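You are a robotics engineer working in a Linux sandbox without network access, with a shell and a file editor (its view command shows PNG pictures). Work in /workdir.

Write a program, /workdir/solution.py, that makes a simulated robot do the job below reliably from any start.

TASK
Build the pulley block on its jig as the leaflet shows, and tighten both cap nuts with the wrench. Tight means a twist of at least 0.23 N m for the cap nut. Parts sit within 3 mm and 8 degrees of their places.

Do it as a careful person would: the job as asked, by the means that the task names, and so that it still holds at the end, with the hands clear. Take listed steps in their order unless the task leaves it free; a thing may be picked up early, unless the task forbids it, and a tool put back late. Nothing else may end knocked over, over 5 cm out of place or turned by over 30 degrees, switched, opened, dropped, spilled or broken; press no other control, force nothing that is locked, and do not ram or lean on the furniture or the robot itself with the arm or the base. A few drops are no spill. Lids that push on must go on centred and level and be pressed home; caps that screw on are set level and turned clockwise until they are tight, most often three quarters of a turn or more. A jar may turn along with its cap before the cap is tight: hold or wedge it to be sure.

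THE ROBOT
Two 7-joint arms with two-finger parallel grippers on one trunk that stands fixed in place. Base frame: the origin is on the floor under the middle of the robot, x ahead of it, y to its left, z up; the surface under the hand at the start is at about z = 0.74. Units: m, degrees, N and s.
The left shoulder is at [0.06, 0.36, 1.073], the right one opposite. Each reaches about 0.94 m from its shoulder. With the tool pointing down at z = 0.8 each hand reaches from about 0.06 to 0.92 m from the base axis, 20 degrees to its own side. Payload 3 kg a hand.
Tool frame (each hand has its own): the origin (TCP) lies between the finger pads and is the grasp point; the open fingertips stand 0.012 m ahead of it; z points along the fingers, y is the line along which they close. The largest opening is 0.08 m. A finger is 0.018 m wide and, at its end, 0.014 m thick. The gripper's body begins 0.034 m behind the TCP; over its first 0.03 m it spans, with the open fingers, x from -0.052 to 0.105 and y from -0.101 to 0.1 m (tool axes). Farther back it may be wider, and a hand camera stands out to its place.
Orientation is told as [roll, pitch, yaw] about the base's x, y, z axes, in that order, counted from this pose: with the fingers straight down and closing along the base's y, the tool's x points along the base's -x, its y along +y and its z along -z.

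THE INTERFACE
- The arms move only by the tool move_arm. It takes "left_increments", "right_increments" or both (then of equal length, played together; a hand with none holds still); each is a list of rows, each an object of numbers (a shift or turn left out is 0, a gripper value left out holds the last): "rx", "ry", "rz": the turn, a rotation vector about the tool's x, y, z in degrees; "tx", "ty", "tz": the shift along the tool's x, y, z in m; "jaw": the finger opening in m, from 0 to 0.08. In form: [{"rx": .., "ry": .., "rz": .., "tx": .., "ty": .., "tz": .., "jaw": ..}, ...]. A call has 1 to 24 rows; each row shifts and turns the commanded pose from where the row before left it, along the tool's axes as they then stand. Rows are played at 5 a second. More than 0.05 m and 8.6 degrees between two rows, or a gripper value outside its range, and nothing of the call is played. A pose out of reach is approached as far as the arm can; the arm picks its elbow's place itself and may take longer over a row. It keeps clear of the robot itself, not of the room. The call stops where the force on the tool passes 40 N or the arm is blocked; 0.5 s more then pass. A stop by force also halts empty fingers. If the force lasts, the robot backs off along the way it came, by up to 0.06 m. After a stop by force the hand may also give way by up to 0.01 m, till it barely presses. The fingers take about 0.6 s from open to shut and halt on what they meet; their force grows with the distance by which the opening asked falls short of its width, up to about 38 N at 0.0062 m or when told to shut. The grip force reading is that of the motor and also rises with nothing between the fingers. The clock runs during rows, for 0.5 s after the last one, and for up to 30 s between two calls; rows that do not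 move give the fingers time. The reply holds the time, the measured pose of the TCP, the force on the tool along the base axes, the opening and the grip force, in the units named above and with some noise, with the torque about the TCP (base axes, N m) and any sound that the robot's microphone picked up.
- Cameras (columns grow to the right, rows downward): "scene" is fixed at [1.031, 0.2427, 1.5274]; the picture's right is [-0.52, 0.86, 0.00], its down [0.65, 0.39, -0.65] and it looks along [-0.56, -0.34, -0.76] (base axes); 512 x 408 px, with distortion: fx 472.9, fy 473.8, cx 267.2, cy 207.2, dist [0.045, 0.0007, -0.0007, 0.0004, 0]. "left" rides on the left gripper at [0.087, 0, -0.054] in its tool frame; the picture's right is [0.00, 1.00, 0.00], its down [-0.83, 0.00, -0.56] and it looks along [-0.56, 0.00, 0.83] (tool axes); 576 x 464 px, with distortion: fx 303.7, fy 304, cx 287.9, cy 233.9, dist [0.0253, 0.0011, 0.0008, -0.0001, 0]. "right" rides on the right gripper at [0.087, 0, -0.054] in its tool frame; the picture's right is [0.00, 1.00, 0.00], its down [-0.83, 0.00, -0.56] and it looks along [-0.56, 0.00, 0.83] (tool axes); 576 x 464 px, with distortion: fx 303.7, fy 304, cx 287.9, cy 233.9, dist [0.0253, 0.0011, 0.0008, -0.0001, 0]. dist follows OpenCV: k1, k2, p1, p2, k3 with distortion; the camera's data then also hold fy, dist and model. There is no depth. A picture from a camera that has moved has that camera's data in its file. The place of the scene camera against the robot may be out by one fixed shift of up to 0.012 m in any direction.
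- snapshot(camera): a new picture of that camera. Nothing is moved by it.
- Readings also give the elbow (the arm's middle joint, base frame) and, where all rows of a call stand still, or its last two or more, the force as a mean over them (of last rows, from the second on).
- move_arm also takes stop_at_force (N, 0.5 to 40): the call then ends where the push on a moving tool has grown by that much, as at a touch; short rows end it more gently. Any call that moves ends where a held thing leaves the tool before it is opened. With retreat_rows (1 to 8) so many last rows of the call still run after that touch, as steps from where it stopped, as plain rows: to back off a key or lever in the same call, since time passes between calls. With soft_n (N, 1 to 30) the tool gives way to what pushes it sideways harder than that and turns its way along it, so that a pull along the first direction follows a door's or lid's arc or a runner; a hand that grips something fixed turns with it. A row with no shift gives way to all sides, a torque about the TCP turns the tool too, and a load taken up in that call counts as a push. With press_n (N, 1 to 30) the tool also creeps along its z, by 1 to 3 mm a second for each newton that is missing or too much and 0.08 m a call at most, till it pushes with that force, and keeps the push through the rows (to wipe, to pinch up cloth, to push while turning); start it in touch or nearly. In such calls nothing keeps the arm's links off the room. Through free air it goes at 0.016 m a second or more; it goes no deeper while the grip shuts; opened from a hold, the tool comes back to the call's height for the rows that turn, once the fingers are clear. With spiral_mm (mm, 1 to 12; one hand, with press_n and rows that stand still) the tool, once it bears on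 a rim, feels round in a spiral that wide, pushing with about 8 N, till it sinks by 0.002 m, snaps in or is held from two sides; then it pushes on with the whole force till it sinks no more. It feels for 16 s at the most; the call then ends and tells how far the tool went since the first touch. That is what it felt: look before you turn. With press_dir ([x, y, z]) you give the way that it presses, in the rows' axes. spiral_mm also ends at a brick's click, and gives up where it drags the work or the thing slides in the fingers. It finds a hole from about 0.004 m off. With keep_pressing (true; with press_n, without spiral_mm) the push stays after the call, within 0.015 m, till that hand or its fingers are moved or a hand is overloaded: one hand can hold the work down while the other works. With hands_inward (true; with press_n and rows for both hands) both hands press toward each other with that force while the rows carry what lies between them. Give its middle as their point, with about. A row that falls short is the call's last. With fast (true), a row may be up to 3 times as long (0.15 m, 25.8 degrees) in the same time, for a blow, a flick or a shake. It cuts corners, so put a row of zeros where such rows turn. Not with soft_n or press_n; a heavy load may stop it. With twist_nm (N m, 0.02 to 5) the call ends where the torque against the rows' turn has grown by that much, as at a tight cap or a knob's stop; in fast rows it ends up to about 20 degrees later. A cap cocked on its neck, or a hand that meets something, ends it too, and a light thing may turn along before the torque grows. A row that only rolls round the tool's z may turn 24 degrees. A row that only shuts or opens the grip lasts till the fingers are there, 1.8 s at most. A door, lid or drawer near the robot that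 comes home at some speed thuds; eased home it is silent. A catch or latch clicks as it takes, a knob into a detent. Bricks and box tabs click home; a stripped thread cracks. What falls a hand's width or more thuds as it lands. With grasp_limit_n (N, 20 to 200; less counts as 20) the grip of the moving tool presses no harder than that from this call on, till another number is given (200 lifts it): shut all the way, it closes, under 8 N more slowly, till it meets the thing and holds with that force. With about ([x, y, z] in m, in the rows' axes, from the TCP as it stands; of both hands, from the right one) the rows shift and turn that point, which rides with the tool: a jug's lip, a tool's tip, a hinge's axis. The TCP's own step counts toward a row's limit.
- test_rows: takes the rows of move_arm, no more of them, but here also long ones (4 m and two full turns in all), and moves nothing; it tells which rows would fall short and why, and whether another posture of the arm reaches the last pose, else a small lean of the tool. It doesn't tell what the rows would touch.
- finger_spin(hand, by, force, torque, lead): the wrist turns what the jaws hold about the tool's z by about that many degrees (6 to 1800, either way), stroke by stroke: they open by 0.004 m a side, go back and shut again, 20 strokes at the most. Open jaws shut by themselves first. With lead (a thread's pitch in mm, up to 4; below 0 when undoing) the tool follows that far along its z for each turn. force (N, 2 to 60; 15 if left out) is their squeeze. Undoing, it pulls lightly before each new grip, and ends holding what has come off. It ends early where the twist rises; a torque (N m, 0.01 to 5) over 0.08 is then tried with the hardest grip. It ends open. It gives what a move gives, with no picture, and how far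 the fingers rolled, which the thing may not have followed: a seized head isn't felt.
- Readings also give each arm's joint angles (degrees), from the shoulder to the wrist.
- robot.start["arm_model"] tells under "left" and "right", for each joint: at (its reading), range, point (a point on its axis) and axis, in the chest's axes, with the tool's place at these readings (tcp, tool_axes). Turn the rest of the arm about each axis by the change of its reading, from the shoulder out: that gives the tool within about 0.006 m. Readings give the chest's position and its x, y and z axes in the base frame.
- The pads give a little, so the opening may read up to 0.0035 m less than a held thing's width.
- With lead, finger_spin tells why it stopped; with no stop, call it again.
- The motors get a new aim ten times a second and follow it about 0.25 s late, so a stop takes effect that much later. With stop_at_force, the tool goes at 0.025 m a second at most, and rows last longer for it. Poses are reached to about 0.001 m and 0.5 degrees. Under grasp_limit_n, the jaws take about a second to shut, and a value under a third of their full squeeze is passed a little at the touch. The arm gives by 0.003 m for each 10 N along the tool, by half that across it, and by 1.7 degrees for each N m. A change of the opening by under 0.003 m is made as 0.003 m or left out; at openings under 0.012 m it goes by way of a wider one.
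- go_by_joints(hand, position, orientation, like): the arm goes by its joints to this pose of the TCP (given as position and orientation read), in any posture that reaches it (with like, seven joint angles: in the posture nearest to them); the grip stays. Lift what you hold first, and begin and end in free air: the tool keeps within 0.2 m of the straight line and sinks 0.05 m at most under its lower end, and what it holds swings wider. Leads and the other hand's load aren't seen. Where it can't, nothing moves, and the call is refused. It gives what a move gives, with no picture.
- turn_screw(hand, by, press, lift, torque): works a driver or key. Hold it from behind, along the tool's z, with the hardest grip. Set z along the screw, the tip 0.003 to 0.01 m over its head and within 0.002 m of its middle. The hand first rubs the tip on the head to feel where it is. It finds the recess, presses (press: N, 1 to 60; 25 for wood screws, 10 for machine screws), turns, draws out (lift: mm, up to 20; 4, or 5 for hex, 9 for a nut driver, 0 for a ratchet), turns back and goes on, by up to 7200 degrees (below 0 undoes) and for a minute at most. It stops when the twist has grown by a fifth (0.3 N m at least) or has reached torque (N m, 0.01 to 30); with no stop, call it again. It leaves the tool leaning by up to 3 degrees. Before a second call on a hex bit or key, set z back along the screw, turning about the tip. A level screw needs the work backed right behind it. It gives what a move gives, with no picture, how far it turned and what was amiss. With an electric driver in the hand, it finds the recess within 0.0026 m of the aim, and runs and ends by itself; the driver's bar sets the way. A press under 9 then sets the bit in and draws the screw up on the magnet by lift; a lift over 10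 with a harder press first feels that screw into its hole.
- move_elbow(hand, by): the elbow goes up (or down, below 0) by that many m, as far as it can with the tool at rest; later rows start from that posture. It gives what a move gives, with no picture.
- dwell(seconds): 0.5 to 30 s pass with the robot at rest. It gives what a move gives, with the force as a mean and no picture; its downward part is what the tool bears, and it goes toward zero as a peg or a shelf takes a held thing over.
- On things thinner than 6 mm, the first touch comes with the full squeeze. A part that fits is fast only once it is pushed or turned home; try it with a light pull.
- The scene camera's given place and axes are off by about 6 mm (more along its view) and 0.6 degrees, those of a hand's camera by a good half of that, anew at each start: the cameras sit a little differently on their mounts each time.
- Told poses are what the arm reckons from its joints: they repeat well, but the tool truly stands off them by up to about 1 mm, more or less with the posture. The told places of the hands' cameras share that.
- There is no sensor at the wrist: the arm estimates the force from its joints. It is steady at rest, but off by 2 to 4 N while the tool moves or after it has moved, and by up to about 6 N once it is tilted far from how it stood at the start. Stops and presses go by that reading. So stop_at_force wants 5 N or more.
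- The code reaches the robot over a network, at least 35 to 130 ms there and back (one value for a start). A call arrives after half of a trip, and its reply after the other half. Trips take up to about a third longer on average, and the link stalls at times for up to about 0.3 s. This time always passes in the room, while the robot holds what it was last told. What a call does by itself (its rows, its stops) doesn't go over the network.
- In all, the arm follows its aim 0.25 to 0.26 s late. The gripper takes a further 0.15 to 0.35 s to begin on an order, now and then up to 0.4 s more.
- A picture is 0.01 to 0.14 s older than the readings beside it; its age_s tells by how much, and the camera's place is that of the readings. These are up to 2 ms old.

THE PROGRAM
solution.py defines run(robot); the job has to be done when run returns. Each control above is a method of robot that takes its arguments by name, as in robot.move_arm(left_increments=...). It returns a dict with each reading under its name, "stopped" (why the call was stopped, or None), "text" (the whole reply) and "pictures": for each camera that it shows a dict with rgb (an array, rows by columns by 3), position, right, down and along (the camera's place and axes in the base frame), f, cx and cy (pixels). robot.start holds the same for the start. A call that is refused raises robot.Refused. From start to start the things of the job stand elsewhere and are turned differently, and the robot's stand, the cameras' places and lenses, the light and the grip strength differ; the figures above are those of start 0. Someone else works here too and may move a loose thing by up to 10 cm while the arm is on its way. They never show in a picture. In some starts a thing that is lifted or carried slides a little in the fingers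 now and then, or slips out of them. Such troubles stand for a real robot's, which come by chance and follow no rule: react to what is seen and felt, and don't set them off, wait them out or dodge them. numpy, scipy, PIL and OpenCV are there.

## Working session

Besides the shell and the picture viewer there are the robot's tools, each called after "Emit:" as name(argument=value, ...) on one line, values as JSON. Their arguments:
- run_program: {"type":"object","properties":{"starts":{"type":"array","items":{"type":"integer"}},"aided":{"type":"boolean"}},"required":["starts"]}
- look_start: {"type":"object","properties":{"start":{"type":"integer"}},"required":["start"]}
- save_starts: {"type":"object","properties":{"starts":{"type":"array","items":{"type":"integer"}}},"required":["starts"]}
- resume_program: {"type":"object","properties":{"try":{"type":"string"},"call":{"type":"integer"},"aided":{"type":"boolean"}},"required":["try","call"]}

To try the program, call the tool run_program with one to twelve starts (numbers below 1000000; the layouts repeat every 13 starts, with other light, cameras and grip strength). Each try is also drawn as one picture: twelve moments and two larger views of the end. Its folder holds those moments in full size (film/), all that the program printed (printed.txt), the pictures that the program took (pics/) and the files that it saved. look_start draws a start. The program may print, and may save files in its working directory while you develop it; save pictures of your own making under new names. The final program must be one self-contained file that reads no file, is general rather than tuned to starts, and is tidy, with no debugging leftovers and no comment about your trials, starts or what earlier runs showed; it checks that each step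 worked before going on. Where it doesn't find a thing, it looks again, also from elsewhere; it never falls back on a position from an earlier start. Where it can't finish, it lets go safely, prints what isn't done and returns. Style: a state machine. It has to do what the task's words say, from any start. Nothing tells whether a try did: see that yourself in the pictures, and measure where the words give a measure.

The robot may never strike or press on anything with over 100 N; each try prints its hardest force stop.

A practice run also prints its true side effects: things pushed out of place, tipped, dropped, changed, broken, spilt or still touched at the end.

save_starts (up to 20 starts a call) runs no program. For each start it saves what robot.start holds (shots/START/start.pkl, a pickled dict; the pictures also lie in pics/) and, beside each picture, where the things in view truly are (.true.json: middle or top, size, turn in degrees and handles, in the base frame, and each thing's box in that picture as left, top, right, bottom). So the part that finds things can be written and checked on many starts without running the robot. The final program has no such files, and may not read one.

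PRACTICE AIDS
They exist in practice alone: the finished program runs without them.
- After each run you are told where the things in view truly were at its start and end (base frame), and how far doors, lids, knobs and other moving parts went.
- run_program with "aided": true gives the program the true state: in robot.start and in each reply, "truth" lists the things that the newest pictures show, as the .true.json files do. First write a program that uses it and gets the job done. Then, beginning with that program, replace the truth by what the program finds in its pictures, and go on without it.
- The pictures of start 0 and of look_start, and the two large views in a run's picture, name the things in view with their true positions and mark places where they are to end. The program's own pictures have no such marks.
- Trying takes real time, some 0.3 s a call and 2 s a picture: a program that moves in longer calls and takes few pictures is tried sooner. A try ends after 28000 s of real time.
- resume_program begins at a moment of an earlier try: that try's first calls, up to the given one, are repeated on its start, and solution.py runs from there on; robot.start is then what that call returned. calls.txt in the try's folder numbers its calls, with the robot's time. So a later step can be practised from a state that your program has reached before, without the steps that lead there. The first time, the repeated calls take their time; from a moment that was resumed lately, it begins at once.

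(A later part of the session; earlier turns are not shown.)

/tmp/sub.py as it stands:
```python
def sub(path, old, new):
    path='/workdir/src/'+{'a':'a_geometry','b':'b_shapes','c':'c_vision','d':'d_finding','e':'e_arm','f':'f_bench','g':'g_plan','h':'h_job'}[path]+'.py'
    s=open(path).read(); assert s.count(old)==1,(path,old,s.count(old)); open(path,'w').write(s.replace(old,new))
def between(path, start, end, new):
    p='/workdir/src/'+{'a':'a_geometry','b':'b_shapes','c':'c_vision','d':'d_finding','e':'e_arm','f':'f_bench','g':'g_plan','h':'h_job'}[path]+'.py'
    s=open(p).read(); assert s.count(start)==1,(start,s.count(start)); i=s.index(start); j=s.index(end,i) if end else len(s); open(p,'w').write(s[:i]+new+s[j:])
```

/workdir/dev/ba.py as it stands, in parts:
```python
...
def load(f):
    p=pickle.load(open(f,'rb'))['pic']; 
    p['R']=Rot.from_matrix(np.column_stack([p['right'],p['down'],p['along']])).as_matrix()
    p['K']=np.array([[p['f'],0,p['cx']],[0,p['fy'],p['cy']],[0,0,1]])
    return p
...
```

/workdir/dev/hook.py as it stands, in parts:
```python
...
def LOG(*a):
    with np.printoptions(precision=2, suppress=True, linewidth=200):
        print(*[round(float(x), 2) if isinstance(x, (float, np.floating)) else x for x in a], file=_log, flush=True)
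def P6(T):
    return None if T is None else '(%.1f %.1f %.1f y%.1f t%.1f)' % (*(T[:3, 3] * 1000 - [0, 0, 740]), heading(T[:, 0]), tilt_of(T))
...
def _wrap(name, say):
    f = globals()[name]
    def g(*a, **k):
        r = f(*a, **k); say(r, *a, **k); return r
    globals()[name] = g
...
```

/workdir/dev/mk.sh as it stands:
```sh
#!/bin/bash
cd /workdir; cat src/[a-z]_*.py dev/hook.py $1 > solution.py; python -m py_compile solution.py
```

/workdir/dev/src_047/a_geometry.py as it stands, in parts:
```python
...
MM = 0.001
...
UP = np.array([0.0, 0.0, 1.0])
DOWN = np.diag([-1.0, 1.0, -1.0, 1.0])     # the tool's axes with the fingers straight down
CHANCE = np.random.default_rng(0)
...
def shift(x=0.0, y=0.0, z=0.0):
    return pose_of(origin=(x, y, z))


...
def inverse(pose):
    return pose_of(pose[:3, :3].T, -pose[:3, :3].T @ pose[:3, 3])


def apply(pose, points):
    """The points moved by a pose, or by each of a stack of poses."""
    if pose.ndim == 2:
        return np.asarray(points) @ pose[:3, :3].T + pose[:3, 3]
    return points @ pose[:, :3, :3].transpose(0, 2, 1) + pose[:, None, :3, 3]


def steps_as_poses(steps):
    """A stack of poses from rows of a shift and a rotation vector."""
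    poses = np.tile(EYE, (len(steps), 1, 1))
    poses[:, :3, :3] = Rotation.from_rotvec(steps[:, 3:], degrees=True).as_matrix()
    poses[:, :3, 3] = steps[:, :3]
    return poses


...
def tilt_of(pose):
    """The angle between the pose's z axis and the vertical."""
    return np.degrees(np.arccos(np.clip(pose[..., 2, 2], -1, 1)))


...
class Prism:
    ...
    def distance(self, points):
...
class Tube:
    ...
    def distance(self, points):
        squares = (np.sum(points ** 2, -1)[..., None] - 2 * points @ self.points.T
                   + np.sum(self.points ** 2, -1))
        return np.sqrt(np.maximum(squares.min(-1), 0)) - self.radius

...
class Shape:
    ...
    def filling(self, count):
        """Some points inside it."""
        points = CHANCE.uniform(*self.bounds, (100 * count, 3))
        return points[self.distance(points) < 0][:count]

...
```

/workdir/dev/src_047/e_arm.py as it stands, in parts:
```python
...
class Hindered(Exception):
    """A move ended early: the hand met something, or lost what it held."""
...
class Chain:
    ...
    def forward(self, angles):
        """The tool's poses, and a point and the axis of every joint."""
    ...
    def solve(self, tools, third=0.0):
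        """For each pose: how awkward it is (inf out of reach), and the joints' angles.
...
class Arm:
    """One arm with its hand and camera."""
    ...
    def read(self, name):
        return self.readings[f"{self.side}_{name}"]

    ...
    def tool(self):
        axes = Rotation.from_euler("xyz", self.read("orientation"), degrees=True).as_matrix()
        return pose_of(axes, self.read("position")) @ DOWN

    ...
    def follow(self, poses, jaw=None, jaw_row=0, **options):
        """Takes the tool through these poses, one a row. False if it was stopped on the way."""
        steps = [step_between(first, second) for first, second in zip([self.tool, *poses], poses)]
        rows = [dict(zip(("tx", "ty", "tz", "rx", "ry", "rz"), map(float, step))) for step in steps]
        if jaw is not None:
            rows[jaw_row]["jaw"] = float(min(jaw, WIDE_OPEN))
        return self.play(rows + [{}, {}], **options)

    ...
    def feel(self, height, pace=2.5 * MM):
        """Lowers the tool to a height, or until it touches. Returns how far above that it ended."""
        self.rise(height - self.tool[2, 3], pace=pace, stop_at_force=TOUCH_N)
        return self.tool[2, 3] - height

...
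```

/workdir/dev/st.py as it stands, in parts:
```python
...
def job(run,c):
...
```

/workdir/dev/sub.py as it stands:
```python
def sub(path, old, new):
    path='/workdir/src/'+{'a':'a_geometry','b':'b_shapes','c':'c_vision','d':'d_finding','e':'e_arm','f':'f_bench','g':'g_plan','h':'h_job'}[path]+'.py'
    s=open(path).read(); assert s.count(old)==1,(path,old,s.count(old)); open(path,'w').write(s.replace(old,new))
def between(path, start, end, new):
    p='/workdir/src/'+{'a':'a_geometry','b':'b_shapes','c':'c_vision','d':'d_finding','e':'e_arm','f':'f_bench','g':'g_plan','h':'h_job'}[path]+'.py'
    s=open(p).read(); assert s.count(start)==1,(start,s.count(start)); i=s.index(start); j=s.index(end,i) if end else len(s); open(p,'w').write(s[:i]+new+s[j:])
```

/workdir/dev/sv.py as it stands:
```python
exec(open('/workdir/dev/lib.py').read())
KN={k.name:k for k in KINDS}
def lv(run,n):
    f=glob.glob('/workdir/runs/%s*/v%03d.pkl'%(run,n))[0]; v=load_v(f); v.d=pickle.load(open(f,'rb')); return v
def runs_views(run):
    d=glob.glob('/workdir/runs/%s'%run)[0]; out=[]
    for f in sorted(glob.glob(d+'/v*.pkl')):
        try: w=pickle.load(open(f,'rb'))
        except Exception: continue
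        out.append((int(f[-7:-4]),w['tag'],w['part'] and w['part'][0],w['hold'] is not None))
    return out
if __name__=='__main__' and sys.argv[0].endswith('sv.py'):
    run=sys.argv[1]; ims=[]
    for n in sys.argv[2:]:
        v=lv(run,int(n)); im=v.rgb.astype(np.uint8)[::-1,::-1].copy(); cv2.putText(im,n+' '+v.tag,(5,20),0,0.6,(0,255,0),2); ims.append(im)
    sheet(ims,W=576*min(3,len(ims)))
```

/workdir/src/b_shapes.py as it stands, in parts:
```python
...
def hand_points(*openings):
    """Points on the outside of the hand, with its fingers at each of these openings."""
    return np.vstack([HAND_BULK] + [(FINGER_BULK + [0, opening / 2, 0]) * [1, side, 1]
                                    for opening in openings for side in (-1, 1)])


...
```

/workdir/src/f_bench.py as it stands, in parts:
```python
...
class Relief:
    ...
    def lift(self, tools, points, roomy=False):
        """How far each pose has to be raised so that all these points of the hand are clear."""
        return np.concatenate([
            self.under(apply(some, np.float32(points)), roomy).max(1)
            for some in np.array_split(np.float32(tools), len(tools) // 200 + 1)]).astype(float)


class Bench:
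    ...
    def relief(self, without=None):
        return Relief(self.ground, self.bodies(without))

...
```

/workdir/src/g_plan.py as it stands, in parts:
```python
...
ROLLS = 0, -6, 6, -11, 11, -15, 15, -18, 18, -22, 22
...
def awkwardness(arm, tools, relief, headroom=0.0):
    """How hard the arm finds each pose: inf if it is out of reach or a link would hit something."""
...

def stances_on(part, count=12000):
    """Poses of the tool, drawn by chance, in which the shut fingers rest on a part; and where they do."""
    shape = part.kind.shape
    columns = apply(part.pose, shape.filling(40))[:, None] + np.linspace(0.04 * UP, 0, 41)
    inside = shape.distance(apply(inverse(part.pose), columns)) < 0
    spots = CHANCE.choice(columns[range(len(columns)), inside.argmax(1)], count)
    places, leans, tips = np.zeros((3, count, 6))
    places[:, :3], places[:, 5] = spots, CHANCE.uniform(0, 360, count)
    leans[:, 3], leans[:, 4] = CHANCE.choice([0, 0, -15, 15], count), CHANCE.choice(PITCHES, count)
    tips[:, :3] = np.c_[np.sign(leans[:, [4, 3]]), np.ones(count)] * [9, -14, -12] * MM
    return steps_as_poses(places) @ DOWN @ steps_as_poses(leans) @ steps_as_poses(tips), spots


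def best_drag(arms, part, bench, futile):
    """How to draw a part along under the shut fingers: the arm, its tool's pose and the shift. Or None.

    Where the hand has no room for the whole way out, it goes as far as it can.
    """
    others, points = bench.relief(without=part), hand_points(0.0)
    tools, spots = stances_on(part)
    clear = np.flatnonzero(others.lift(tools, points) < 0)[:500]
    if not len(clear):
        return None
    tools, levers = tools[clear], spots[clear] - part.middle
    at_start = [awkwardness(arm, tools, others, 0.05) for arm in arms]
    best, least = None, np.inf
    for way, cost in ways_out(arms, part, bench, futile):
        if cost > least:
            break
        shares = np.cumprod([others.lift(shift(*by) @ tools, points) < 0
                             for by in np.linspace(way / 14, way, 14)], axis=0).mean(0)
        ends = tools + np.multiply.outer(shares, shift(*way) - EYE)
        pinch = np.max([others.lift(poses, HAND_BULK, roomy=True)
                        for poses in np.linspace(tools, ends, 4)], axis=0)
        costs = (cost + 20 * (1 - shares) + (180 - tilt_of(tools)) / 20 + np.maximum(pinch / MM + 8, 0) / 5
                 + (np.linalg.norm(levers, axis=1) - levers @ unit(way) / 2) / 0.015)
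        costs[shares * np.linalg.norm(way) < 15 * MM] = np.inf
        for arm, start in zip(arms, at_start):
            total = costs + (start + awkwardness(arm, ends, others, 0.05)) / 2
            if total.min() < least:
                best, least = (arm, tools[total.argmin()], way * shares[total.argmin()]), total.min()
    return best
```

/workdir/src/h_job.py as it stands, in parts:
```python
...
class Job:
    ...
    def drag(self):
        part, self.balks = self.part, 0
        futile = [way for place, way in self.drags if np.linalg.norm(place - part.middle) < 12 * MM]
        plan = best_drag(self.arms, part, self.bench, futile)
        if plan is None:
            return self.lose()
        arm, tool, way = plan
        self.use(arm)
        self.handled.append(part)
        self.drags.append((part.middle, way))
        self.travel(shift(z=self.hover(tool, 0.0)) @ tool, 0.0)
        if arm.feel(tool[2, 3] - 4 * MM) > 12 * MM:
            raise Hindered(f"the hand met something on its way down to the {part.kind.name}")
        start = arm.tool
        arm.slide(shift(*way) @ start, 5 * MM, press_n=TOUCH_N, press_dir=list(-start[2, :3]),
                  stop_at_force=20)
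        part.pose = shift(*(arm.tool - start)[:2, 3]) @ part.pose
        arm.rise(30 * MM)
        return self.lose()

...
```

```bash
cd /workdir; cat > /tmp/e11.py <<'E'
exec(open('/workdir/dev/sub.py').read())
between('g','def stances_on(part, count=12000):','    best, least = None, np.inf\n    for way, cost in ways_out','''def stances_on(part, arms, relief, count=120000):
    """Poses of the tool, drawn by chance, in which the shut fingers can rest on a part; and on which spot."""
    shape, points = part.kind.shape, hand_points(0.0)
    columns = apply(part.pose, shape.filling(40))[:, None] + np.linspace(0.04 * UP, 0, 41)
    inside = shape.distance(apply(inverse(part.pose), columns)) < 0
    spots = CHANCE.choice(columns[range(len(columns)), inside.argmax(1)], count)
    places, leans, tips = np.zeros((3, count, 6))
    places[:, :3], places[:, 5] = spots, CHANCE.uniform(0, 360, count)
    leans[:, 3], leans[:, 4] = CHANCE.choice((0, -30, 30, *ROLLS), count), CHANCE.uniform(-45, 45, count)
    tips[:, :3] = np.c_[np.tanh(leans[:, [4, 3]] / 2), np.ones(count)] * [9, -14, -12] * MM
    tools = steps_as_poses(places) @ DOWN @ steps_as_poses(leans) @ steps_as_poses(tips)
    kept = np.flatnonzero(relief.lift(tools, points[::12]) < 0)[:12000]
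    kept = kept[relief.lift(tools[kept], points) < 0][:5000]
    kept = kept[np.isfinite([awkwardness(arm, tools[kept], relief, 0.03) for arm in arms]).any(0)][:600]
    return tools[kept], spots[kept]


def best_drag(arms, part, bench, futile):
    """How to draw a part along under the shut fingers: the arm, its tool's pose and the shift. Or None.

    Where the hand has no room for the whole way out, it goes as far as it can.
    """
    others, points = bench.relief(without=part), hand_points(0.0)
    tools, spots = stances_on(part, arms, others)
    if not len(tools):
        return None
    levers, at_start = spots - part.middle, [awkwardness(arm, tools, others, 0.03) for arm in arms]
''')
sub('g','awkwardness(arm, ends, others, 0.05)','awkwardness(arm, ends, others, 0.03)')
sub('h','if arm.feel(tool[2, 3] - 4 * MM) > 12 * MM:','if arm.feel(tool[2, 3] - 4 * MM, 1.5 * MM) > 12 * MM:')
E
python3 /tmp/e11.py; cat > /tmp/d4.py <<'E'
exec(open('/workdir/dev/st.py').read())
for run,c in (('048_start50',369),('048_start46',356),('047_start43',384),('047_start45',700)):
    j=job(run,c); b=j.bench; p=[q for q in b.loose if q.fallen or q.kind is plate and c==700][0]
    t=time.time(); tools,spots=stances_on(p,j.arms,b.relief(without=p)); print(run,len(tools),time.time()-t)
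    t=time.time(); r=best_drag(j.arms,p,b,[]); print('  ',r and (r[0].side,round(180-tilt_of(r[1])),np.round(r[2]*1e3)),round(time.time()-t),flush=True)
print(awkwardness(j.arms[0],np.zeros((0,4,4)),b.relief(),0.03))
E
python3 /tmp/d4.py 2>&1 | tail -14
```

```text
048_start50 0 2.227724313735962
   None 2
048_start46 54 0.4779856204986572
   ('left', 7, array([-42.,  15.,   0.])) 5
047_start43 600 1.743377447128296
   ('right', 20, array([10., 28.,  0.])) 12
047_start45 600 2.370560646057129
   ('left', 3, array([-15.,  26.,   0.])) 9
[]
```

```bash
cd /workdir; cat > /tmp/d5.py <<'E'
exec(open('/workdir/dev/st.py').read())
j=job('048_start50',369); b=j.bench; p=[q for q in b.loose if q.fallen][0]
others=b.relief(without=p); a=j.arms[1]; print(a.chain.range)
_aw=awkwardness; got=[]
def awkwardness(arm,tools,*r): got.append(tools); return _aw(arm,tools,*r)
stances_on(p,j.arms,others); tools=got[0]
c,ang=a.chain.solve(tools); miss=np.linalg.norm(a.chain.forward(ang)[0][:,:3,3]-tools[:,:3,3],axis=1)
room=np.minimum(ang-a.chain.range[:,0],a.chain.range[:,1]-ang)
for k in np.argsort(-room.min(1)+miss*1e3)[:5]: print(np.round(ang[k]),round(miss[k]*1e3,1),np.round(room[k].min(),1),room[k].argmin(),np.round(a.chain.solve(shift(z=.03)@tools[k:k+1])[1]))
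E
python3 /tmp/d5.py
```

```text
[[-164.  164.]
 [ -99.   99.]
 [-164.  164.]
 [   6.  174.]
 [-164.  164.]
 [ -33.  179.]
 [-209.  119.]]
[16. 86.  0. 26. 33. 62.  3.] 3.8 13.1 1 [[16. 84.  0. 26. 32. 65.  4.]]
[  23.   88.    0.   24.   -8.   49. -139.] 4.4 11.0 1 [[  23.   84.    0.   27.   -8.   51. -139.]]
[  20.   80.    0.   39.    3.   39. -204.] 0.0 5.4 6 [[  20.   74.    0.   46.    3.   39. -204.]]
[ 18.  88.   0.  21.  19.  63. -20.] 6.9 10.9 1 [[ 18.  83.   0.  26.  19.  63. -21.]]
[18. 88.  0. 21. 17. 62. 23.] 6.9 10.8 1 [[18. 83.  0. 27. 18. 62. 23.]]
```

```bash
cd /workdir; cat > dev/x4.py <<'E'


_R = np.random.default_rng(); _dropped = set(); _sweep = Arm.sweep
def _sw(self, poses, jaw=None, jaw_row=0, **k):
    j = _job[0]
    if j.hold is None or len(poses) < 10 or j.steps[0].text in _dropped: return _sweep(self, poses, jaw, jaw_row, **k)
    _dropped.add(j.steps[0].text)
    if _R.random() > 0.6: return _sweep(self, poses, jaw, jaw_row, **k)
    n = int(_R.integers(2, len(poses) - 1))
    LOG('LETGO', j.part.kind.name, n, len(poses), apply(inverse(j.bench.jig), poses[n][:3, 3]) * 1e3)
    self.follow(poses[:n + 4], j.way.grip.opening, n)
    raise Hindered('let go for practice')
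Arm.sweep = _sw
_wrap('best_drag', lambda r, arms, part, bench, fut: LOG('   drag', P6(part.pose), r and (r[0].side, P6(r[1]), r[2] * 1e3)))
E
bash dev/mk.sh "dev/x4.py"; awk 'length>108 {print FILENAME": "FNR": "length}' src/*.py
```

```text
src/g_plan.py: 206: 110
```

Emit:
run_program(starts=[40,41,44,51], aided=true)

```text
start 40: the program ran to its end; ended at 2423 s after 837 calls; force stops 0; side effects: none; picture: runs/049_start40/film.png
truly, at the start (base frame, m): long axle sleeve middle [0.875, -0.053, 0.758], turned -159.0 degrees; nylon sheave middle [0.749, 0.01, 0.748], turned -25.0 degrees; short collar middle [0.545, -0.227, 0.746], turned 81.0 degrees; nylon sheave middle [0.627, -0.055, 0.748], turned 159.0 degrees; short collar middle [0.675, -0.233, 0.746], turned -40.0 degrees; divider disc middle [0.502, 0.0, 0.748], turned 175.0 degrees; cheek plate middle [0.34, 0.035, 0.752], turned 180.0 degrees; lifting hook middle [0.414, -0.098, 0.747], turned -162.0 degrees; cap nut middle [0.547, 0.092, 0.748], turned -121.0 degrees; cap nut middle [0.572, 0.044, 0.748], turned -176.0 degrees; leaflet middle [0.506, -0.37, 0.873], turned -177.0 degrees; ignition lead boot middle [0.565, -0.563, 0.747], turned 180.0 degrees; wrench middle [0.385, -0.19, 0.755], turned -180.0 degrees; ignition lead boot middle [0.625, -0.563, 0.747], turned 180.0 degrees
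truly, at the end (base frame, m): nylon sheave middle [0.676, -0.13, 0.792], turned -72.0 degrees; nylon sheave middle [0.676, -0.131, 0.772], turned -21.0 degrees; short collar middle [0.604, -0.13, 0.77], turned 155.0 degrees; divider disc middle [0.676, -0.131, 0.782], turned -84.0 degrees; cheek plate middle [0.64, -0.13, 0.803], turned 180.0 degrees; lifting hook middle [0.566, -0.128, 0.782], turned -179.0 degrees; cap nut middle [0.604, -0.13, 0.815], turned 78.0 degrees; cap nut middle [0.676, -0.13, 0.815], turned 51.0 degrees; leaflet middle [0.506, -0.37, 0.873], turned -177.0 degrees
the sleeve on its stud: let go for practice
the disc on the sleeve: let go for practice
the second sheave on the sleeve: let go for practice
the hook on its stud: let go for practice
the second collar on its stud: let go for practice
the cheek plate on both studs: let go for practice
a cap nut over the hook: let go for practice
The pulley block is built and both nuts are tight.

start 41: the program ran to its end; ended at 2731 s after 964 calls; force stops 0; side effects: none; picture: runs/049_start41/film.png
truly, at the start (base frame, m): long axle sleeve middle [0.884, 0.157, 0.758], turned -106.0 degrees; nylon sheave middle [0.854, -0.052, 0.748], turned 88.0 degrees; short collar middle [0.802, 0.072, 0.746], turned 101.0 degrees; nylon sheave middle [0.697, 0.101, 0.748], turned -105.0 degrees; short collar middle [0.662, 0.18, 0.746], turned -130.0 degrees; divider disc middle [0.477, 0.042, 0.741], turned -172.0 degrees; cheek plate middle [0.34, 0.135, 0.752], turned 180.0 degrees; lifting hook middle [0.293, 0.019, 0.747], turned -105.0 degrees; cap nut middle [0.369, -0.024, 0.748], turned -24.0 degrees; cap nut middle [0.541, 0.17, 0.748], turned -88.0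 degrees; leaflet middle [0.507, -0.271, 0.873], turned -174.0 degrees; ignition lead boot middle [0.625, -0.463, 0.747], turned 180.0 degrees
truly, at the end (base frame, m): nylon sheave middle [0.676, -0.029, 0.792], turned 168.0 degrees; short collar middle [0.604, -0.03, 0.77], turned -76.0 degrees; nylon sheave middle [0.676, -0.03, 0.772], turned -83.0 degrees; divider disc middle [0.676, -0.03, 0.782], turned 86.0 degrees; cheek plate middle [0.64, -0.031, 0.803], turned 0.0 degrees; lifting hook middle [0.566, -0.028, 0.782], turned -179.0 degrees; cap nut middle [0.604, -0.03, 0.815], turned -98.0 degrees; cap nut middle [0.676, -0.03, 0.815], turned 108.0 degrees
the sleeve on its stud: let go for practice
the first sheave on the sleeve: let go for practice
the disc on the sleeve: let go for practice
the second sheave on the sleeve: let go for practice
the hook on its stud: let go for practice
tightening the nut over the hook: let go for practice
tightening the nut over the sheaves: let go for practice
the wrench back in its place: let go for practice
The pulley block is built and both nuts are tight.

start 44: the program ran to its end; ended at 2617 s after 941 calls; force stops 0; side effects: none; picture: runs/049_start44/film.png
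truly, at the start (base frame, m): long axle sleeve middle [0.416, -0.078, 0.758], turned 81.0 degrees; nylon sheave middle [0.768, -0.139, 0.748], turned -72.0 degrees; short collar middle [0.835, -0.1, 0.746], turned 176.0 degrees; nylon sheave middle [0.75, 0.05, 0.748], turned -40.0 degrees; short collar middle [0.542, -0.169, 0.746], turned -31.0 degrees; divider disc middle [0.554, -0.023, 0.741], turned -162.0 degrees; cheek plate middle [0.331, 0.073, 0.748], turned -179.0 degrees; lifting hook middle [0.328, -0.08, 0.747], turned -93.0 degrees; cap nut middle [0.67, -0.009, 0.748], turned 112.0 degrees; cap nut middle [0.618, 0.027, 0.748], turned 14.0 degrees; leaflet middle [0.501, -0.372, 0.873], turned -175.0 degrees; ignition lead boot middle [0.565, -0.563, 0.747], turned 180.0 degrees; ignition lead boot middle [0.625, -0.563, 0.747], turned 180.0 degrees; wrench middle [0.385, -0.19, 0.755], turned -180.0 degrees
truly, at the end (base frame, m): nylon sheave middle [0.676, -0.13, 0.772], turned 107.0 degrees; nylon sheave middle [0.677, -0.131, 0.792], turned 113.0 degrees; short collar middle [0.604, -0.13, 0.77], turned 5.0 degrees; divider disc middle [0.676, -0.13, 0.782], turned 57.0 degrees; cheek plate middle [0.64, -0.13, 0.803], turned 0.0 degrees; lifting hook middle [0.566, -0.133, 0.782], turned -171.0 degrees; cap nut middle [0.676, -0.13, 0.815], turned 124.0 degrees; cap nut middle [0.604, -0.13, 0.815], turned 1.0 degrees; leaflet middle [0.501, -0.372, 0.873], turned -175.0 degrees
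the disc on the sleeve: let go for practice
the second collar on its stud: let go for practice
the second collar on its stud: stopped in row 17 (right hand): the held thing left the tool; the commanded pose is now the measured one
the cheek plate on both studs: let go for practice
a cap nut over the sheaves: let go for practice
a cap nut over the hook: let go for practice
tightening the nut over the hook: let go for practice
tightening the nut over the hook: stopped in row 11 (right hand): the held thing left the tool; the commanded pose is now the measured one
tightening the nut over the sheaves: let go for practice
the wrench back in its place: let go for practice
The pulley block is built and both nuts are tight.

start 51: the program ran to its end; ended at 2105 s after 795 calls; force stops 9, the hardest at 61 N; side effects: none; picture: runs/049_start51/film.png
truly, at the start (base frame, m): long axle sleeve middle [0.709, -0.033, 0.758], turned -6.0 degrees; nylon sheave middle [0.742, 0.046, 0.748], turned -168.0 degrees; short collar middle [0.835, 0.005, 0.746], turned 101.0 degrees; nylon sheave middle [0.527, 0.129, 0.748], turned 179.0 degrees; short collar middle [0.672, 0.123, 0.746], turned 87.0 degrees; divider disc middle [0.414, 0.185, 0.751], turned -179.0 degrees; cheek plate middle [0.289, 0.221, 0.749], turned 177.0 degrees; lifting hook middle [0.321, 0.072, 0.747], turned 110.0 degrees; cap nut middle [0.737, 0.182, 0.748], turned 69.0 degrees; cap nut middle [0.533, 0.221, 0.748], turned -102.0 degrees; leaflet middle [0.487, -0.208, 0.873], turned 179.0 degrees; wrench middle [0.335, -0.04, 0.755], turned -180.0 degrees
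truly, at the end (base frame, m): long axle sleeve middle [0.626, 0.02, 0.782], turned -143.0 degrees; nylon sheave middle [0.627, 0.02, 0.792], turned 57.0 degrees; short collar middle [0.554, 0.02, 0.796], turned -34.0 degrees; nylon sheave middle [0.626, 0.02, 0.772], turned -1.0 degrees; short collar middle [0.554, 0.02, 0.77], turned -48.0 degrees; divider disc middle [0.626, 0.02, 0.782], turned -176.0 degrees; cheek plate middle [0.29, 0.204, 0.752], turned 174.0 degrees; lifting hook middle [0.516, 0.023, 0.78], turned -180.0 degrees; cap nut middle [0.737, 0.182, 0.748], turned 69.0 degrees; cap nut middle [0.533, 0.221, 0.748], turned -102.0 degrees
the disc on the sleeve: let go for practice
the hook on its stud: let go for practice
the cheek plate on both studs: the hand met something on its way down to the cheek plate
the cheek plate on both studs: the hand met something on its way down to the cheek plate
the cheek plate on both studs: the hand met something on its way down to the cheek plate
the cheek plate on both studs: the hand met something on its way down to the cheek plate
the cheek plate on both studs: the hand met something on its way down to the cheek plate
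the cheek plate on both studs: the hand met something on its way down to the cheek plate
the cheek plate on both studs: the hand met something on its way down to the cheek plate
the cheek plate on both studs: the hand met something on its way down to the cheek plate
the cheek plate on both studs: the hand met something on its way down to the cheek plate
the cheek plate on both studs: the hand met something on its way down to the cheek plate
the cheek plate on both studs: the hand met something on its way down to the cheek plate
the cheek plate on both studs: the hand met something on its way down to the cheek plate
the cheek plate on both studs: the hand met something on its way down to the cheek plate
the cheek plate on both studs: the hand met something on its way down to the cheek plate
Not done: the cheek plate on both studs
Not done: a cap nut over the sheaves
Not done: a cap nut over the hook
Not done: tightening the nut over the hook
Not done: tightening the nut over the sheaves
Not done: the wrench back in its place
```

```bash
cd /workdir; grep -n "" runs/049_start51/log.txt | sed -n '/INSPECT cheek/,$p' | grep -vE "cpu|^[0-9]*:(SEARCH|RECOVER|SURVEY)|loose" | cut -c1-190 | head -44; echo; grep -A7 "INSPECT cheek" runs/042_start51/log.txt | cut -c1-190 | head -20
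```

```text
7:INSPECT cheek plate call 54 t111 v17
8:   seen v19 [('(288.8 219.4 5.3 y-2.6 t9.6)', 'true[0, 1, 2] y177.0 t13')]
9:   plan None clearing
10:DRAG cheek plate call 61 t156 v20
11:   drag (288.8 219.4 5.3 y-2.6 t9.6) ('right', '(309.2 198.2 23.4 y-48.8 t177.8)', array([ -0., -30.,   0.]))
12:      ! 63 move_arm ['stop_at_force'] stopped in row 12 (right hand): touch
13:   feel short 7.86 (309.1 198.9 27.3 y-48.6 t177.6) [ 1.  -0.4  2.4]
17:INSPECT sleeve call 87 t218 v28
18:   seen v30 [('(708.2 -33.4 0.0 y0.0 t0.1)', 'true[1, 0, 0] y-6.0 t0')]
19:   plan ('left', '(708.3 -33.5 30.0 y120.0 t180.0)', np.float64(0.0), np.True_) 
20:PICK sleeve call 93 t262 v31
21:   refine v31 [-0.11  0.29  0.  ] [-0.21 -0.   -0.  ] sh 0.71 true[1, 0, 0] y-6.0 t0
22:   feel short 0.38 (707.8 -33.6 29.9 y119.9 t179.8) [-0.1  0.1  1.3]
23:   hand v32 [-0.34 -0.33 -0.01] mid [0.03 0.05 0.52] sh 0.58 w 17.4 true[0, 0, 0] y-6.0 t0
24:MOUNT sleeve call 101 t277 v33
25:   hand v33 [-0.2  -0.82  0.  ] mid [0.04 0.11 0.43] sh 0.47 w 17.4 true[0, 1, 0] y-141.0 t0
26:      ! 110 move_arm ['stop_at_force'] stopped in row 10 (left hand): touch
27:   feel short 37.67 (625.8 19.4 93.5 y-14.5 t179.0) [ 0.3 -0.3  1. ]
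28:      ! 111 move_arm ['press_n'] the left tool went since the first touch: [-0.0009, 0.0001, 0.0] | stopped in row 3 (left hand): it sank and bears again, or is held from two sides
29:   feel short 0.17 (625.2 19.5 56.0 y-14.3 t178.5) [ 0.7  0.4 -0.7]
30:   hand v34 [ 0.17 -0.29  0.07] mid [ 0.03 -0.08  0.24] sh 0.6 w 17.4 true[0, 1, 1] y-141.0 t0
31:CHECK sleeve call 115 t306 v35
32:   stud v36 [ 0.38 -0.28 -0.21 -0.25 -0.41  0.  ] sh 0.66 true[0, 0, 1] y-140.0 t0
33:INSPECT sheave call 120 t319 v37
34:   seen v39 [('(526.4 128.7 0.1 y-0.0 t0.2)', 'true[1, 0, 0] y179.0 t0')]
35:   plan ('left', '(526.4 128.7 16.1 y45.0 t180.0)', np.float64(1.8), np.True_) 
36:PICK sheave call 127 t338 v40
37:   refine v40 [-0.09 -0.23 -0.07] [-0.11 -0.11 -0.  ] sh 0.92 true[1, 1, 0] y179.0 t0
38:   feel short 0.03 (526.6 128.2 15.6 y45.4 t179.7) [ 0.  -0.5  2.3]
39:   hand v41 [-0.23  0.01 -0.01] mid [-0.14  0.07  0.29] sh 0.82 w 53.4 true[0, 1, 0] y179.0 t0
40:MOUNT sheave call 137 t355 v42
41:   hand v42 [ 0.15 -0.04  0.08] mid [-0.09  0.01  0.07] sh 0.64 w 53.4 true[0, 0, 1] y-1.0 t0
42:   feel short -0.37 (626.2 19.3 47.3 y-133.9 t179.7) [-0.6  0.9  1.2]
43:   hand v43 [-0.08 -0.32  0.11] mid [-0.2   0.04  0.06] sh 0.71 w 53.4 true[0, 0, 0] y0.0 t1
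44:CHECK sheave call 147 t376 v44
45:   stud v45 [-0.13  0.9   0.16  0.14  0.44  0.  ] sh 0.78 true[0, 0, 0] y0.0 t0
46:INSPECT disc call 151 t385 v46
47:   seen v48 [('(413.4 185.1 10.1 y-0.0 t2.2)', 'true[1, 0, -1] y-179.0 t0')]
48:   plan ('left', '(414.0 185.0 15.7 y-180.0 t172.5)', np.float64(2.7), np.True_) 
49:PICK disc call 158 t404 v49
50:   refine v49 [-0.47  0.19 -0.46] [-1.61 -0.6   0.05] sh 0.78 true[1, 0, 0] y-179.0 t0
51:   feel short 0.1 (414.2 185.1 15.3 y179.9 t172.7) [-0.6 -0.8  1.8]
52:   hand v50 [ 1.45 -0.14  0.1 ] mid [ 0.5  -0.04  0.29] sh 0.68 w 56.0 true[2, 0, 0] y-179.0 t0
53:MOUNT disc call 165 t418 v51

INSPECT cheek plate call 271 t600 v80
   seen v82 [('(288.5 219.8 7.2 y177.4 t13.5)', '')]
   plan ('left', '(291.0 220.2 16.4 y177.3 t150.0)', np.float64(7.3), np.True_) 
PICK cheek plate call 278 t617 v83
   refine v83 [ 0.42 -0.04 -0.33] [-0.55 -0.12 -0.13] sh 0.93 
   feel short 0.21 (290.2 220.8 16.1 y177.1 t150.0) [-0.4  0.1  1.1]
   hand v84 [-0.59  0.18 -0.21] mid [-0.4  -0.21  0.26] sh 0.86 w 56.8 
MOUNT cheek plate call 289 t638 v85
```

```bash
cd /workdir; cat > dev/hk.py <<'E'
import pickle,glob,sys
for run in sys.argv[1:]:
  for d in sorted(glob.glob('/workdir/runs/'+run)):
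    last=None; out=[]
    for f in sorted(glob.glob(d+'/v*.pkl')):
        try: w=pickle.load(open(f,'rb'))
        except Exception: continue
        t=[t for t in w['truth'] or [] if 'hook' in t['name'] and t['centre'][2]>0.77]
        if t and w['mounted'] and len(w['mounted'])>=6 and t[0]['yaw']!=last: last=t[0]['yaw']; out.append('%s/%s/%s:%d'%(f[-7:-4],w['tag'],w['part'] and w['part'][0][-5:],last))
    print(d[-11:],*out)
E
python3 dev/hk.py "049*" "048_start47" "03[1-8]*"
```

```text
049_start40 109/check/hook:-180 149/search/None:-179
049_start41 145/check/hook:-180 255/tighten/rench:-179
049_start44 084/check/hook:-179 121/search/None:-174 130/mount/plate:-171
049_start51 091/check/hook:-180
048_start47 124/check/hook:179
031_start28 099/check/hook:179 151/spin/p nut:180
031_start30 084/check/hook:-90 160/tighten/rench:-89 168/tighten/rench:-90
031_start31 075/check/hook:-180 133/tighten/rench:180
031_start39 069/check/hook:-179
032_start28
033_start32 081/check/hook:-178
033_start33 081/check/hook:-180 110/spin/p nut:-179 142/fit/rench:-180
033_start35 069/check/hook:-179 127/tighten/rench:-180
033_start37 069/check/hook:-90 098/spin/p nut:-89 126/tighten/rench:-90
034_start27 069/check/hook:-179 077/mount/ollar:-178 098/spin/p nut:-179 109/spin/p nut:-178 118/fit/rench:-179 119/tighten/rench:-178
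034_start29 084/check/hook:179 092/mount/ollar:178
034_start34 075/check/hook:-179
034_start36 084/check/hook:180 092/mount/ollar:178
034_start38 082/check/hook:180 138/tighten/rench:179
035_start29 000/inspect/plate:178
036_start27 000/inspect/p nut:-178
037_start27 000/inspect/p nut:-178
038_start40
038_start41
038_start42
038_start43
038_start44
```

```bash
cd /workdir && wc -l src/*.py && cat src/g_plan.py
```

```text
   298 src/a_geometry.py
   210 src/b_shapes.py
   225 src/c_vision.py
   445 src/d_finding.py
   292 src/e_arm.py
   135 src/f_bench.py
   248 src/g_plan.py
   610 src/h_job.py
  2463 total


# ---------------------------------------------------------------------------
# Planning: where to look from, how to take a part, and how to set it down
# ---------------------------------------------------------------------------

PITCHES = np.arange(-45, 46, 7.5)
ROLLS = 0, -6, 6, -11, 11, -15, 15, -18, 18, -22, 22
NEW_GRIP = 6            # the cost of laying a part down to take it anew


@dataclass(eq=False)
class Target:
    """Where a part is to go."""
    poses: np.ndarray           # any of these will do
    leeway: float               # how far above its pose the part may be let go
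    firm: bool = False          # whether it takes a firm grip
    swing: float = 0            # how far the part is to be swung there, clockwise, if there is room
    load: np.ndarray = None     # the points of the part that have to stay clear of things


@dataclass(eq=False)
class Pick:
    arm: Arm
    tool: np.ndarray
    grip: Grip
    firm: bool
    cost: float


@dataclass(eq=False)
class Placing:
    pose: np.ndarray
    lift: float     # how far above that pose the part has to be let go
    swing: float    # how far it can be swung there
    cost: float


def awkwardness(arm, tools, relief, headroom=0.0):
    """How hard the arm finds each pose: inf if it is out of reach or a link would hit something."""
    cost, angles = arm.chain.solve(tools)
    if headroom:
        cost = np.maximum(cost, arm.chain.solve(shift(z=headroom) @ tools)[0])
    hand = apply(tools, np.array([[0, 0, 0], [0, 0, -0.2]]))[..., None, :2]
    other_arm = np.array([arm.home[:2, 3], arm.chain.points[0, :2]]) * [1, -1]
    crowded = np.linalg.norm(hand - other_arm, axis=-1).min((1, 2)) < 0.29
    overlaps = arm.chain.overlaps(angles, relief)
    cost[crowded | (overlaps[:2].min(0) > 0)] = np.inf
    return cost + np.clip(overlaps.max(0) / 0.02, 0, 3)


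def viewpoint(arm, target, distance, relief, yaw, pitch):
    """The pose from which an arm best sees a point, and its cost.

    The wishes are a distance, a yaw from the arm's bearing, and a pitch that steepens the view.
    """
    options = np.array(list(itertools.product(range(-75, 181, 15), range(-30, 31, 15), (1, 1.3, 1.7))))
    bearing = arm.chain.bearing(shift(*target)[None])[0]
    tools = np.array([turn(z=bearing + arm.chain.mirror * a) @ DOWN @ turn(y=b) for a, b, _ in options])
    aims = apply(CAMERA_MOUNT, np.outer(options[:, 2] * distance, turn(x=5)[:3, 2]))
    tools[:, :3, 3] = target - np.einsum("nij,nj->ni", tools[:, :3, :3], aims)
    around = target + apply(twins(60), np.array([[10 * MM, 0, 0]]))
    in_sight = relief.in_sight(around, (tools @ CAMERA_MOUNT)[:, :3, 3], 28 * MM).mean(0)
    cost = (awkwardness(arm, tools, relief) + abs(options - [yaw, pitch, 1]) @ [1 / 40, 1 / 20, 4]
            + 3 * (1 - in_sight))
    cost[relief.lift(tools, hand_points(WIDE_OPEN), roomy=True) > -12 * MM] = np.inf
    return tools[np.argmin(cost)], cost.min()


def camera_gap(arm, kind, hold):
    """How near a held part comes to the hand's camera, which shows nothing that is too near."""
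    return np.linalg.norm(kind.shape.hull - (hold @ arm.mount)[:3, 3], axis=1).min()


def loose_grips(part):
    """Grips from all sides for a small part, which then turns as the fingers shut on it."""
    for yaw in ALL_ROUND if part.kind.reach < SMALL else ():
        frame = inverse(part.pose) @ shift(*part.middle) @ turn(z=yaw)
        width = np.ptp(apply(inverse(frame), part.kind.shape.hull)[:, 1])
        yield Grip(frame, width, 3.5, False, give=width - 8 * MM)


def picks(arms, part, bench, firm):
    """The ways in which the arms can take a part, the best first."""
    relief, others = bench.relief(), bench.relief(without=part)
    found = []
    for grip in (*part.kind.grips, *loose_grips(part)):
        frame = part.pose @ grip.frame
        slant = abs(90 - tilt_of(frame @ turn(x=90)))
        if slant > 20 or (firm and not grip.firm):
            continue
        leans = np.array(list(itertools.product(ROLLS[:1] if firm or part.kind.period == 0 else ROLLS,
                                                PITCHES)))
        upright = shift(*frame[:3, 3]) @ turn(z=heading(frame[:, 1]) - 90) @ DOWN
        tools = np.array([upright @ turn(x=roll) @ turn(y=pitch) @ shift(z=-BITE)
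                          for roll, pitch in leans])
        tools[:, 2, 3] -= grip.width / 2 * np.minimum(abs(tools[:, :3, 2] @ frame[:3, 1]), abs(frame[2, 1]))
        points = hand_points(grip.opening)
        lifts = relief.lift(tools, points)
        tools[:, 2, 3] += np.clip(lifts + 1.5 * MM, 0, np.maximum(lifts, grip.slack))
        tips = apply(tools, hand_points(grip.opening, grip.width)[len(HAND_BULK):])
        on_rails = value_at(bench.rails, tips) * (tips[..., 2] < TABLE + RAIL_HEIGHT + MM)
        costs = (grip.cost + slant / 5 + abs(leans) @ [1 / 7, 1 / 20] + 0.05 * on_rails.sum(1)
                 + (others.lift(tools, points, roomy=True) > 2 * MM)
                 + 2 * np.maximum(lifts - grip.slack, 0) / MM)
        found += [(tool, grip, grip.firm and roll == 0, cost) for tool, (roll, _), cost, lift
                  in zip(tools, leans, costs, lifts) if lift < 6 * MM]
    if not found:
        return []
    tools = np.array([entry[0] for entry in found])
    ways = [Pick(arm, tool, grip, is_firm, cost + extra) for arm in arms
            for (tool, grip, is_firm, cost), extra in zip(found, awkwardness(arm, tools, relief, 0.08))
            if np.isfinite(extra) and camera_gap(arm, part.kind, inverse(part.pose) @ tool) > 0.032]
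    return sorted(ways, key=lambda way: way.cost)


def placings(arm, hold, grip, target, relief):
    """The ways to set a held part down, the best first. `hold` is the tool's pose in its frame."""
    leans = 180 - tilt_of(target.poses @ hold)
    poses, leans = target.poses[leans < 62], leans[leans < 62]
    if not len(poses):
        return []
    points = hand_points(grip.width, grip.opening)
    if target.load is not None:
        points = np.vstack([points, apply(inverse(hold), target.load)])
    swings = np.arange(0, target.swing + 1, 6)
    tools = np.concatenate([poses @ turn(z=-swing) @ hold for swing in swings])
    lifts = np.maximum(relief.lift(tools, points), 0)
    tools[:, 2, 3] += lifts
    costs = (awkwardness(arm, tools, relief, 0.07) + (relief.lift(tools, HAND_BULK, roomy=True) > 0)
             + np.where(lifts <= target.leeway, lifts / 0.02, np.inf)).reshape(len(swings), -1)
    free = np.isfinite(costs).cumprod(0)
    costs = leans / 20 + np.where(free, costs, 8).mean(0)
    return [Placing(poses[k], lifts[k], swings[free[:, k].sum() - 1], costs[k])
            for k in np.argsort(costs) if free[:3, k].all()]


def direct_pick(ways, part, targets, relief):
    """Of these ways to take a part, the best after which it can go straight to its first target.

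    Its cost then includes setting the part down, there and at its later targets. Or None.
    """
    best = None
    for way in ways:
        if best and way.cost >= best.cost:
            break
        hold, cost = inverse(part.pose) @ way.tool, way.cost
        for target, at_most in zip(targets, (np.inf, NEW_GRIP, NEW_GRIP)):
            if np.isfinite(cost):
                ends = (way.firm or not target.firm) and placings(way.arm, hold, way.grip, target, relief)
                cost += min(ends[0].cost, at_most) if ends else at_most
        if cost < (best.cost if best else np.inf):
            best = replace(way, cost=cost)
    return best


def stopover(ends, arms, part, targets, bench):
    """Of these ways to lay a part down, the pose from which a new grip best takes it on."""
    relief = bench.relief(without=part)
    best, least = ends[0].pose, np.inf
    for count, end in enumerate(sorted(ends, key=lambda end: end.cost + CHANCE.uniform(0, 4))):
        moved = Part(part.kind, end.pose)
        way = direct_pick(picks(arms, moved, bench, targets[0].firm), moved, targets, relief)
        if way and end.cost + way.cost < least:
            best, least = end.pose, end.cost + way.cost
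        if least < 1.5 * len(targets) + count / 6 or count > 60:
            break
    return best


def ways_out(arms, part, bench, futile, cell=5 * MM, cells=60):
    """Level shifts that lead a part toward the open, each with its cost, the best first.

    `futile` lists the shifts that have been tried from where the part still lies.
    """
    bench = copy.copy(bench)
    bench.remove(part)
    shape = part.kind.shape
    points = apply(part.pose, np.vstack([shape.hull[::len(shape.hull) // 100 + 1], shape.filling(100)]))
    places = points + cell * np.moveaxis(np.mgrid[-cells:cells + 1, -cells:cells + 1, :1], 0, -1)
    rails = np.float32(cv2.blur(bench.rails, (3, 3)) > 0.6) * RAIL_HEIGHT
    walls = Relief(np.maximum(bench.ground, rails), bench.bodies(), up_to=points[:, 2].max() + 3 * MM)
    caught = np.mean((walls.under(places) > 2 * MM) | ~value_at(bench.top, places), -1)
    tolls = cell * (10 + 800 * np.sqrt(caught) + 300 * value_at(bench.rails, places).mean(-1))
    room = value_at(depth_in(bench.top & bench.relief().is_free()), places)
    stretch = np.max([arm.chain.stretch(places[..., :2].mean(2)) for arm in arms], axis=0)
    to_go = 30 * np.mean(ramp(room, 0.05, 0), -1) + 20 * np.maximum(stretch - 0.72, 0)
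    for _ in range(cells):
        to_go = np.minimum(to_go, ndimage.minimum_filter(to_go, 3) + tolls)
    headings = np.array([turn(z=yaw)[:3, 0] for yaw in range(0, 360, 10)])
    doubts = CHANCE.uniform(0, 1, len(headings)) + sum(8 * ramp(headings @ unit(way), 0.3, 0.9)
                                                       for way in futile)
    ways = []
    for length in (6, 9, 13, 18, 24, 32, 42):
        paths = tuple(cells + np.rint(np.linspace(0, length * headings[:, :2], length + 1)).astype(int).T)
        costs, rests = tolls[paths].sum(1) + doubts, to_go[paths][:, -1]
        for k in np.argsort(costs + 1.2 * rests)[:2]:
            way = length * cell * headings[k]
            later = picks(arms, Part(part.kind, shift(*way) @ part.pose), bench, False)
            rest = 0.3 * rests[k] + later[0].cost / 2 if later else 1.5 * rests[k] + 6
            ways.append((way, costs[k] + rest))
    return sorted(ways, key=lambda entry: entry[1])


def stances_on(part, arms, relief, count=120000):
    """Poses of the tool, drawn by chance, in which the shut fingers can rest on a part; and on which spot."""
    shape, points = part.kind.shape, hand_points(0.0)
    columns = apply(part.pose, shape.filling(40))[:, None] + np.linspace(0.04 * UP, 0, 41)
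    inside = shape.distance(apply(inverse(part.pose), columns)) < 0
    spots = CHANCE.choice(columns[range(len(columns)), inside.argmax(1)], count)
    places, leans, tips = np.zeros((3, count, 6))
    places[:, :3], places[:, 5] = spots, CHANCE.uniform(0, 360, count)
    leans[:, 3], leans[:, 4] = CHANCE.choice((0, -30, 30, *ROLLS), count), CHANCE.uniform(-45, 45, count)
    tips[:, :3] = np.c_[np.tanh(leans[:, [4, 3]] / 2), np.ones(count)] * [9, -14, -12] * MM
    tools = steps_as_poses(places) @ DOWN @ steps_as_poses(leans) @ steps_as_poses(tips)
    kept = np.flatnonzero(relief.lift(tools, points[::12]) < 0)[:12000]
    kept = kept[relief.lift(tools[kept], points) < 0][:5000]
    kept = kept[np.isfinite([awkwardness(arm, tools[kept], relief, 0.03) for arm in arms]).any(0)][:600]
    return tools[kept], spots[kept]


def best_drag(arms, part, bench, futile):
    """How to draw a part along under the shut fingers: the arm, its tool's pose and the shift. Or None.

    Where the hand has no room for the whole way out, it goes as far as it can.
    """
    others, points = bench.relief(without=part), hand_points(0.0)
    tools, spots = stances_on(part, arms, others)
    if not len(tools):
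        return None
    levers, at_start = spots - part.middle, [awkwardness(arm, tools, others, 0.03) for arm in arms]
    best, least = None, np.inf
    for way, cost in ways_out(arms, part, bench, futile):
        if cost > least:
            break
        shares = np.cumprod([others.lift(shift(*by) @ tools, points) < 0
                             for by in np.linspace(way / 14, way, 14)], axis=0).mean(0)
        ends = tools + np.multiply.outer(shares, shift(*way) - EYE)
        pinch = np.max([others.lift(poses, HAND_BULK, roomy=True)
                        for poses in np.linspace(tools, ends, 4)], axis=0)
        costs = (cost + 20 * (1 - shares) + (180 - tilt_of(tools)) / 20 + np.maximum(pinch / MM + 8, 0) / 5
                 + (np.linalg.norm(levers, axis=1) - levers @ unit(way) / 2) / 0.015)
        costs[shares * np.linalg.norm(way) < 15 * MM] = np.inf
        for arm, start in zip(arms, at_start):
            total = costs + (start + awkwardness(arm, ends, others, 0.03)) / 2
            if total.min() < least:
                best, least = (arm, tools[total.argmin()], way * shares[total.argmin()]), total.min()
    return best
```

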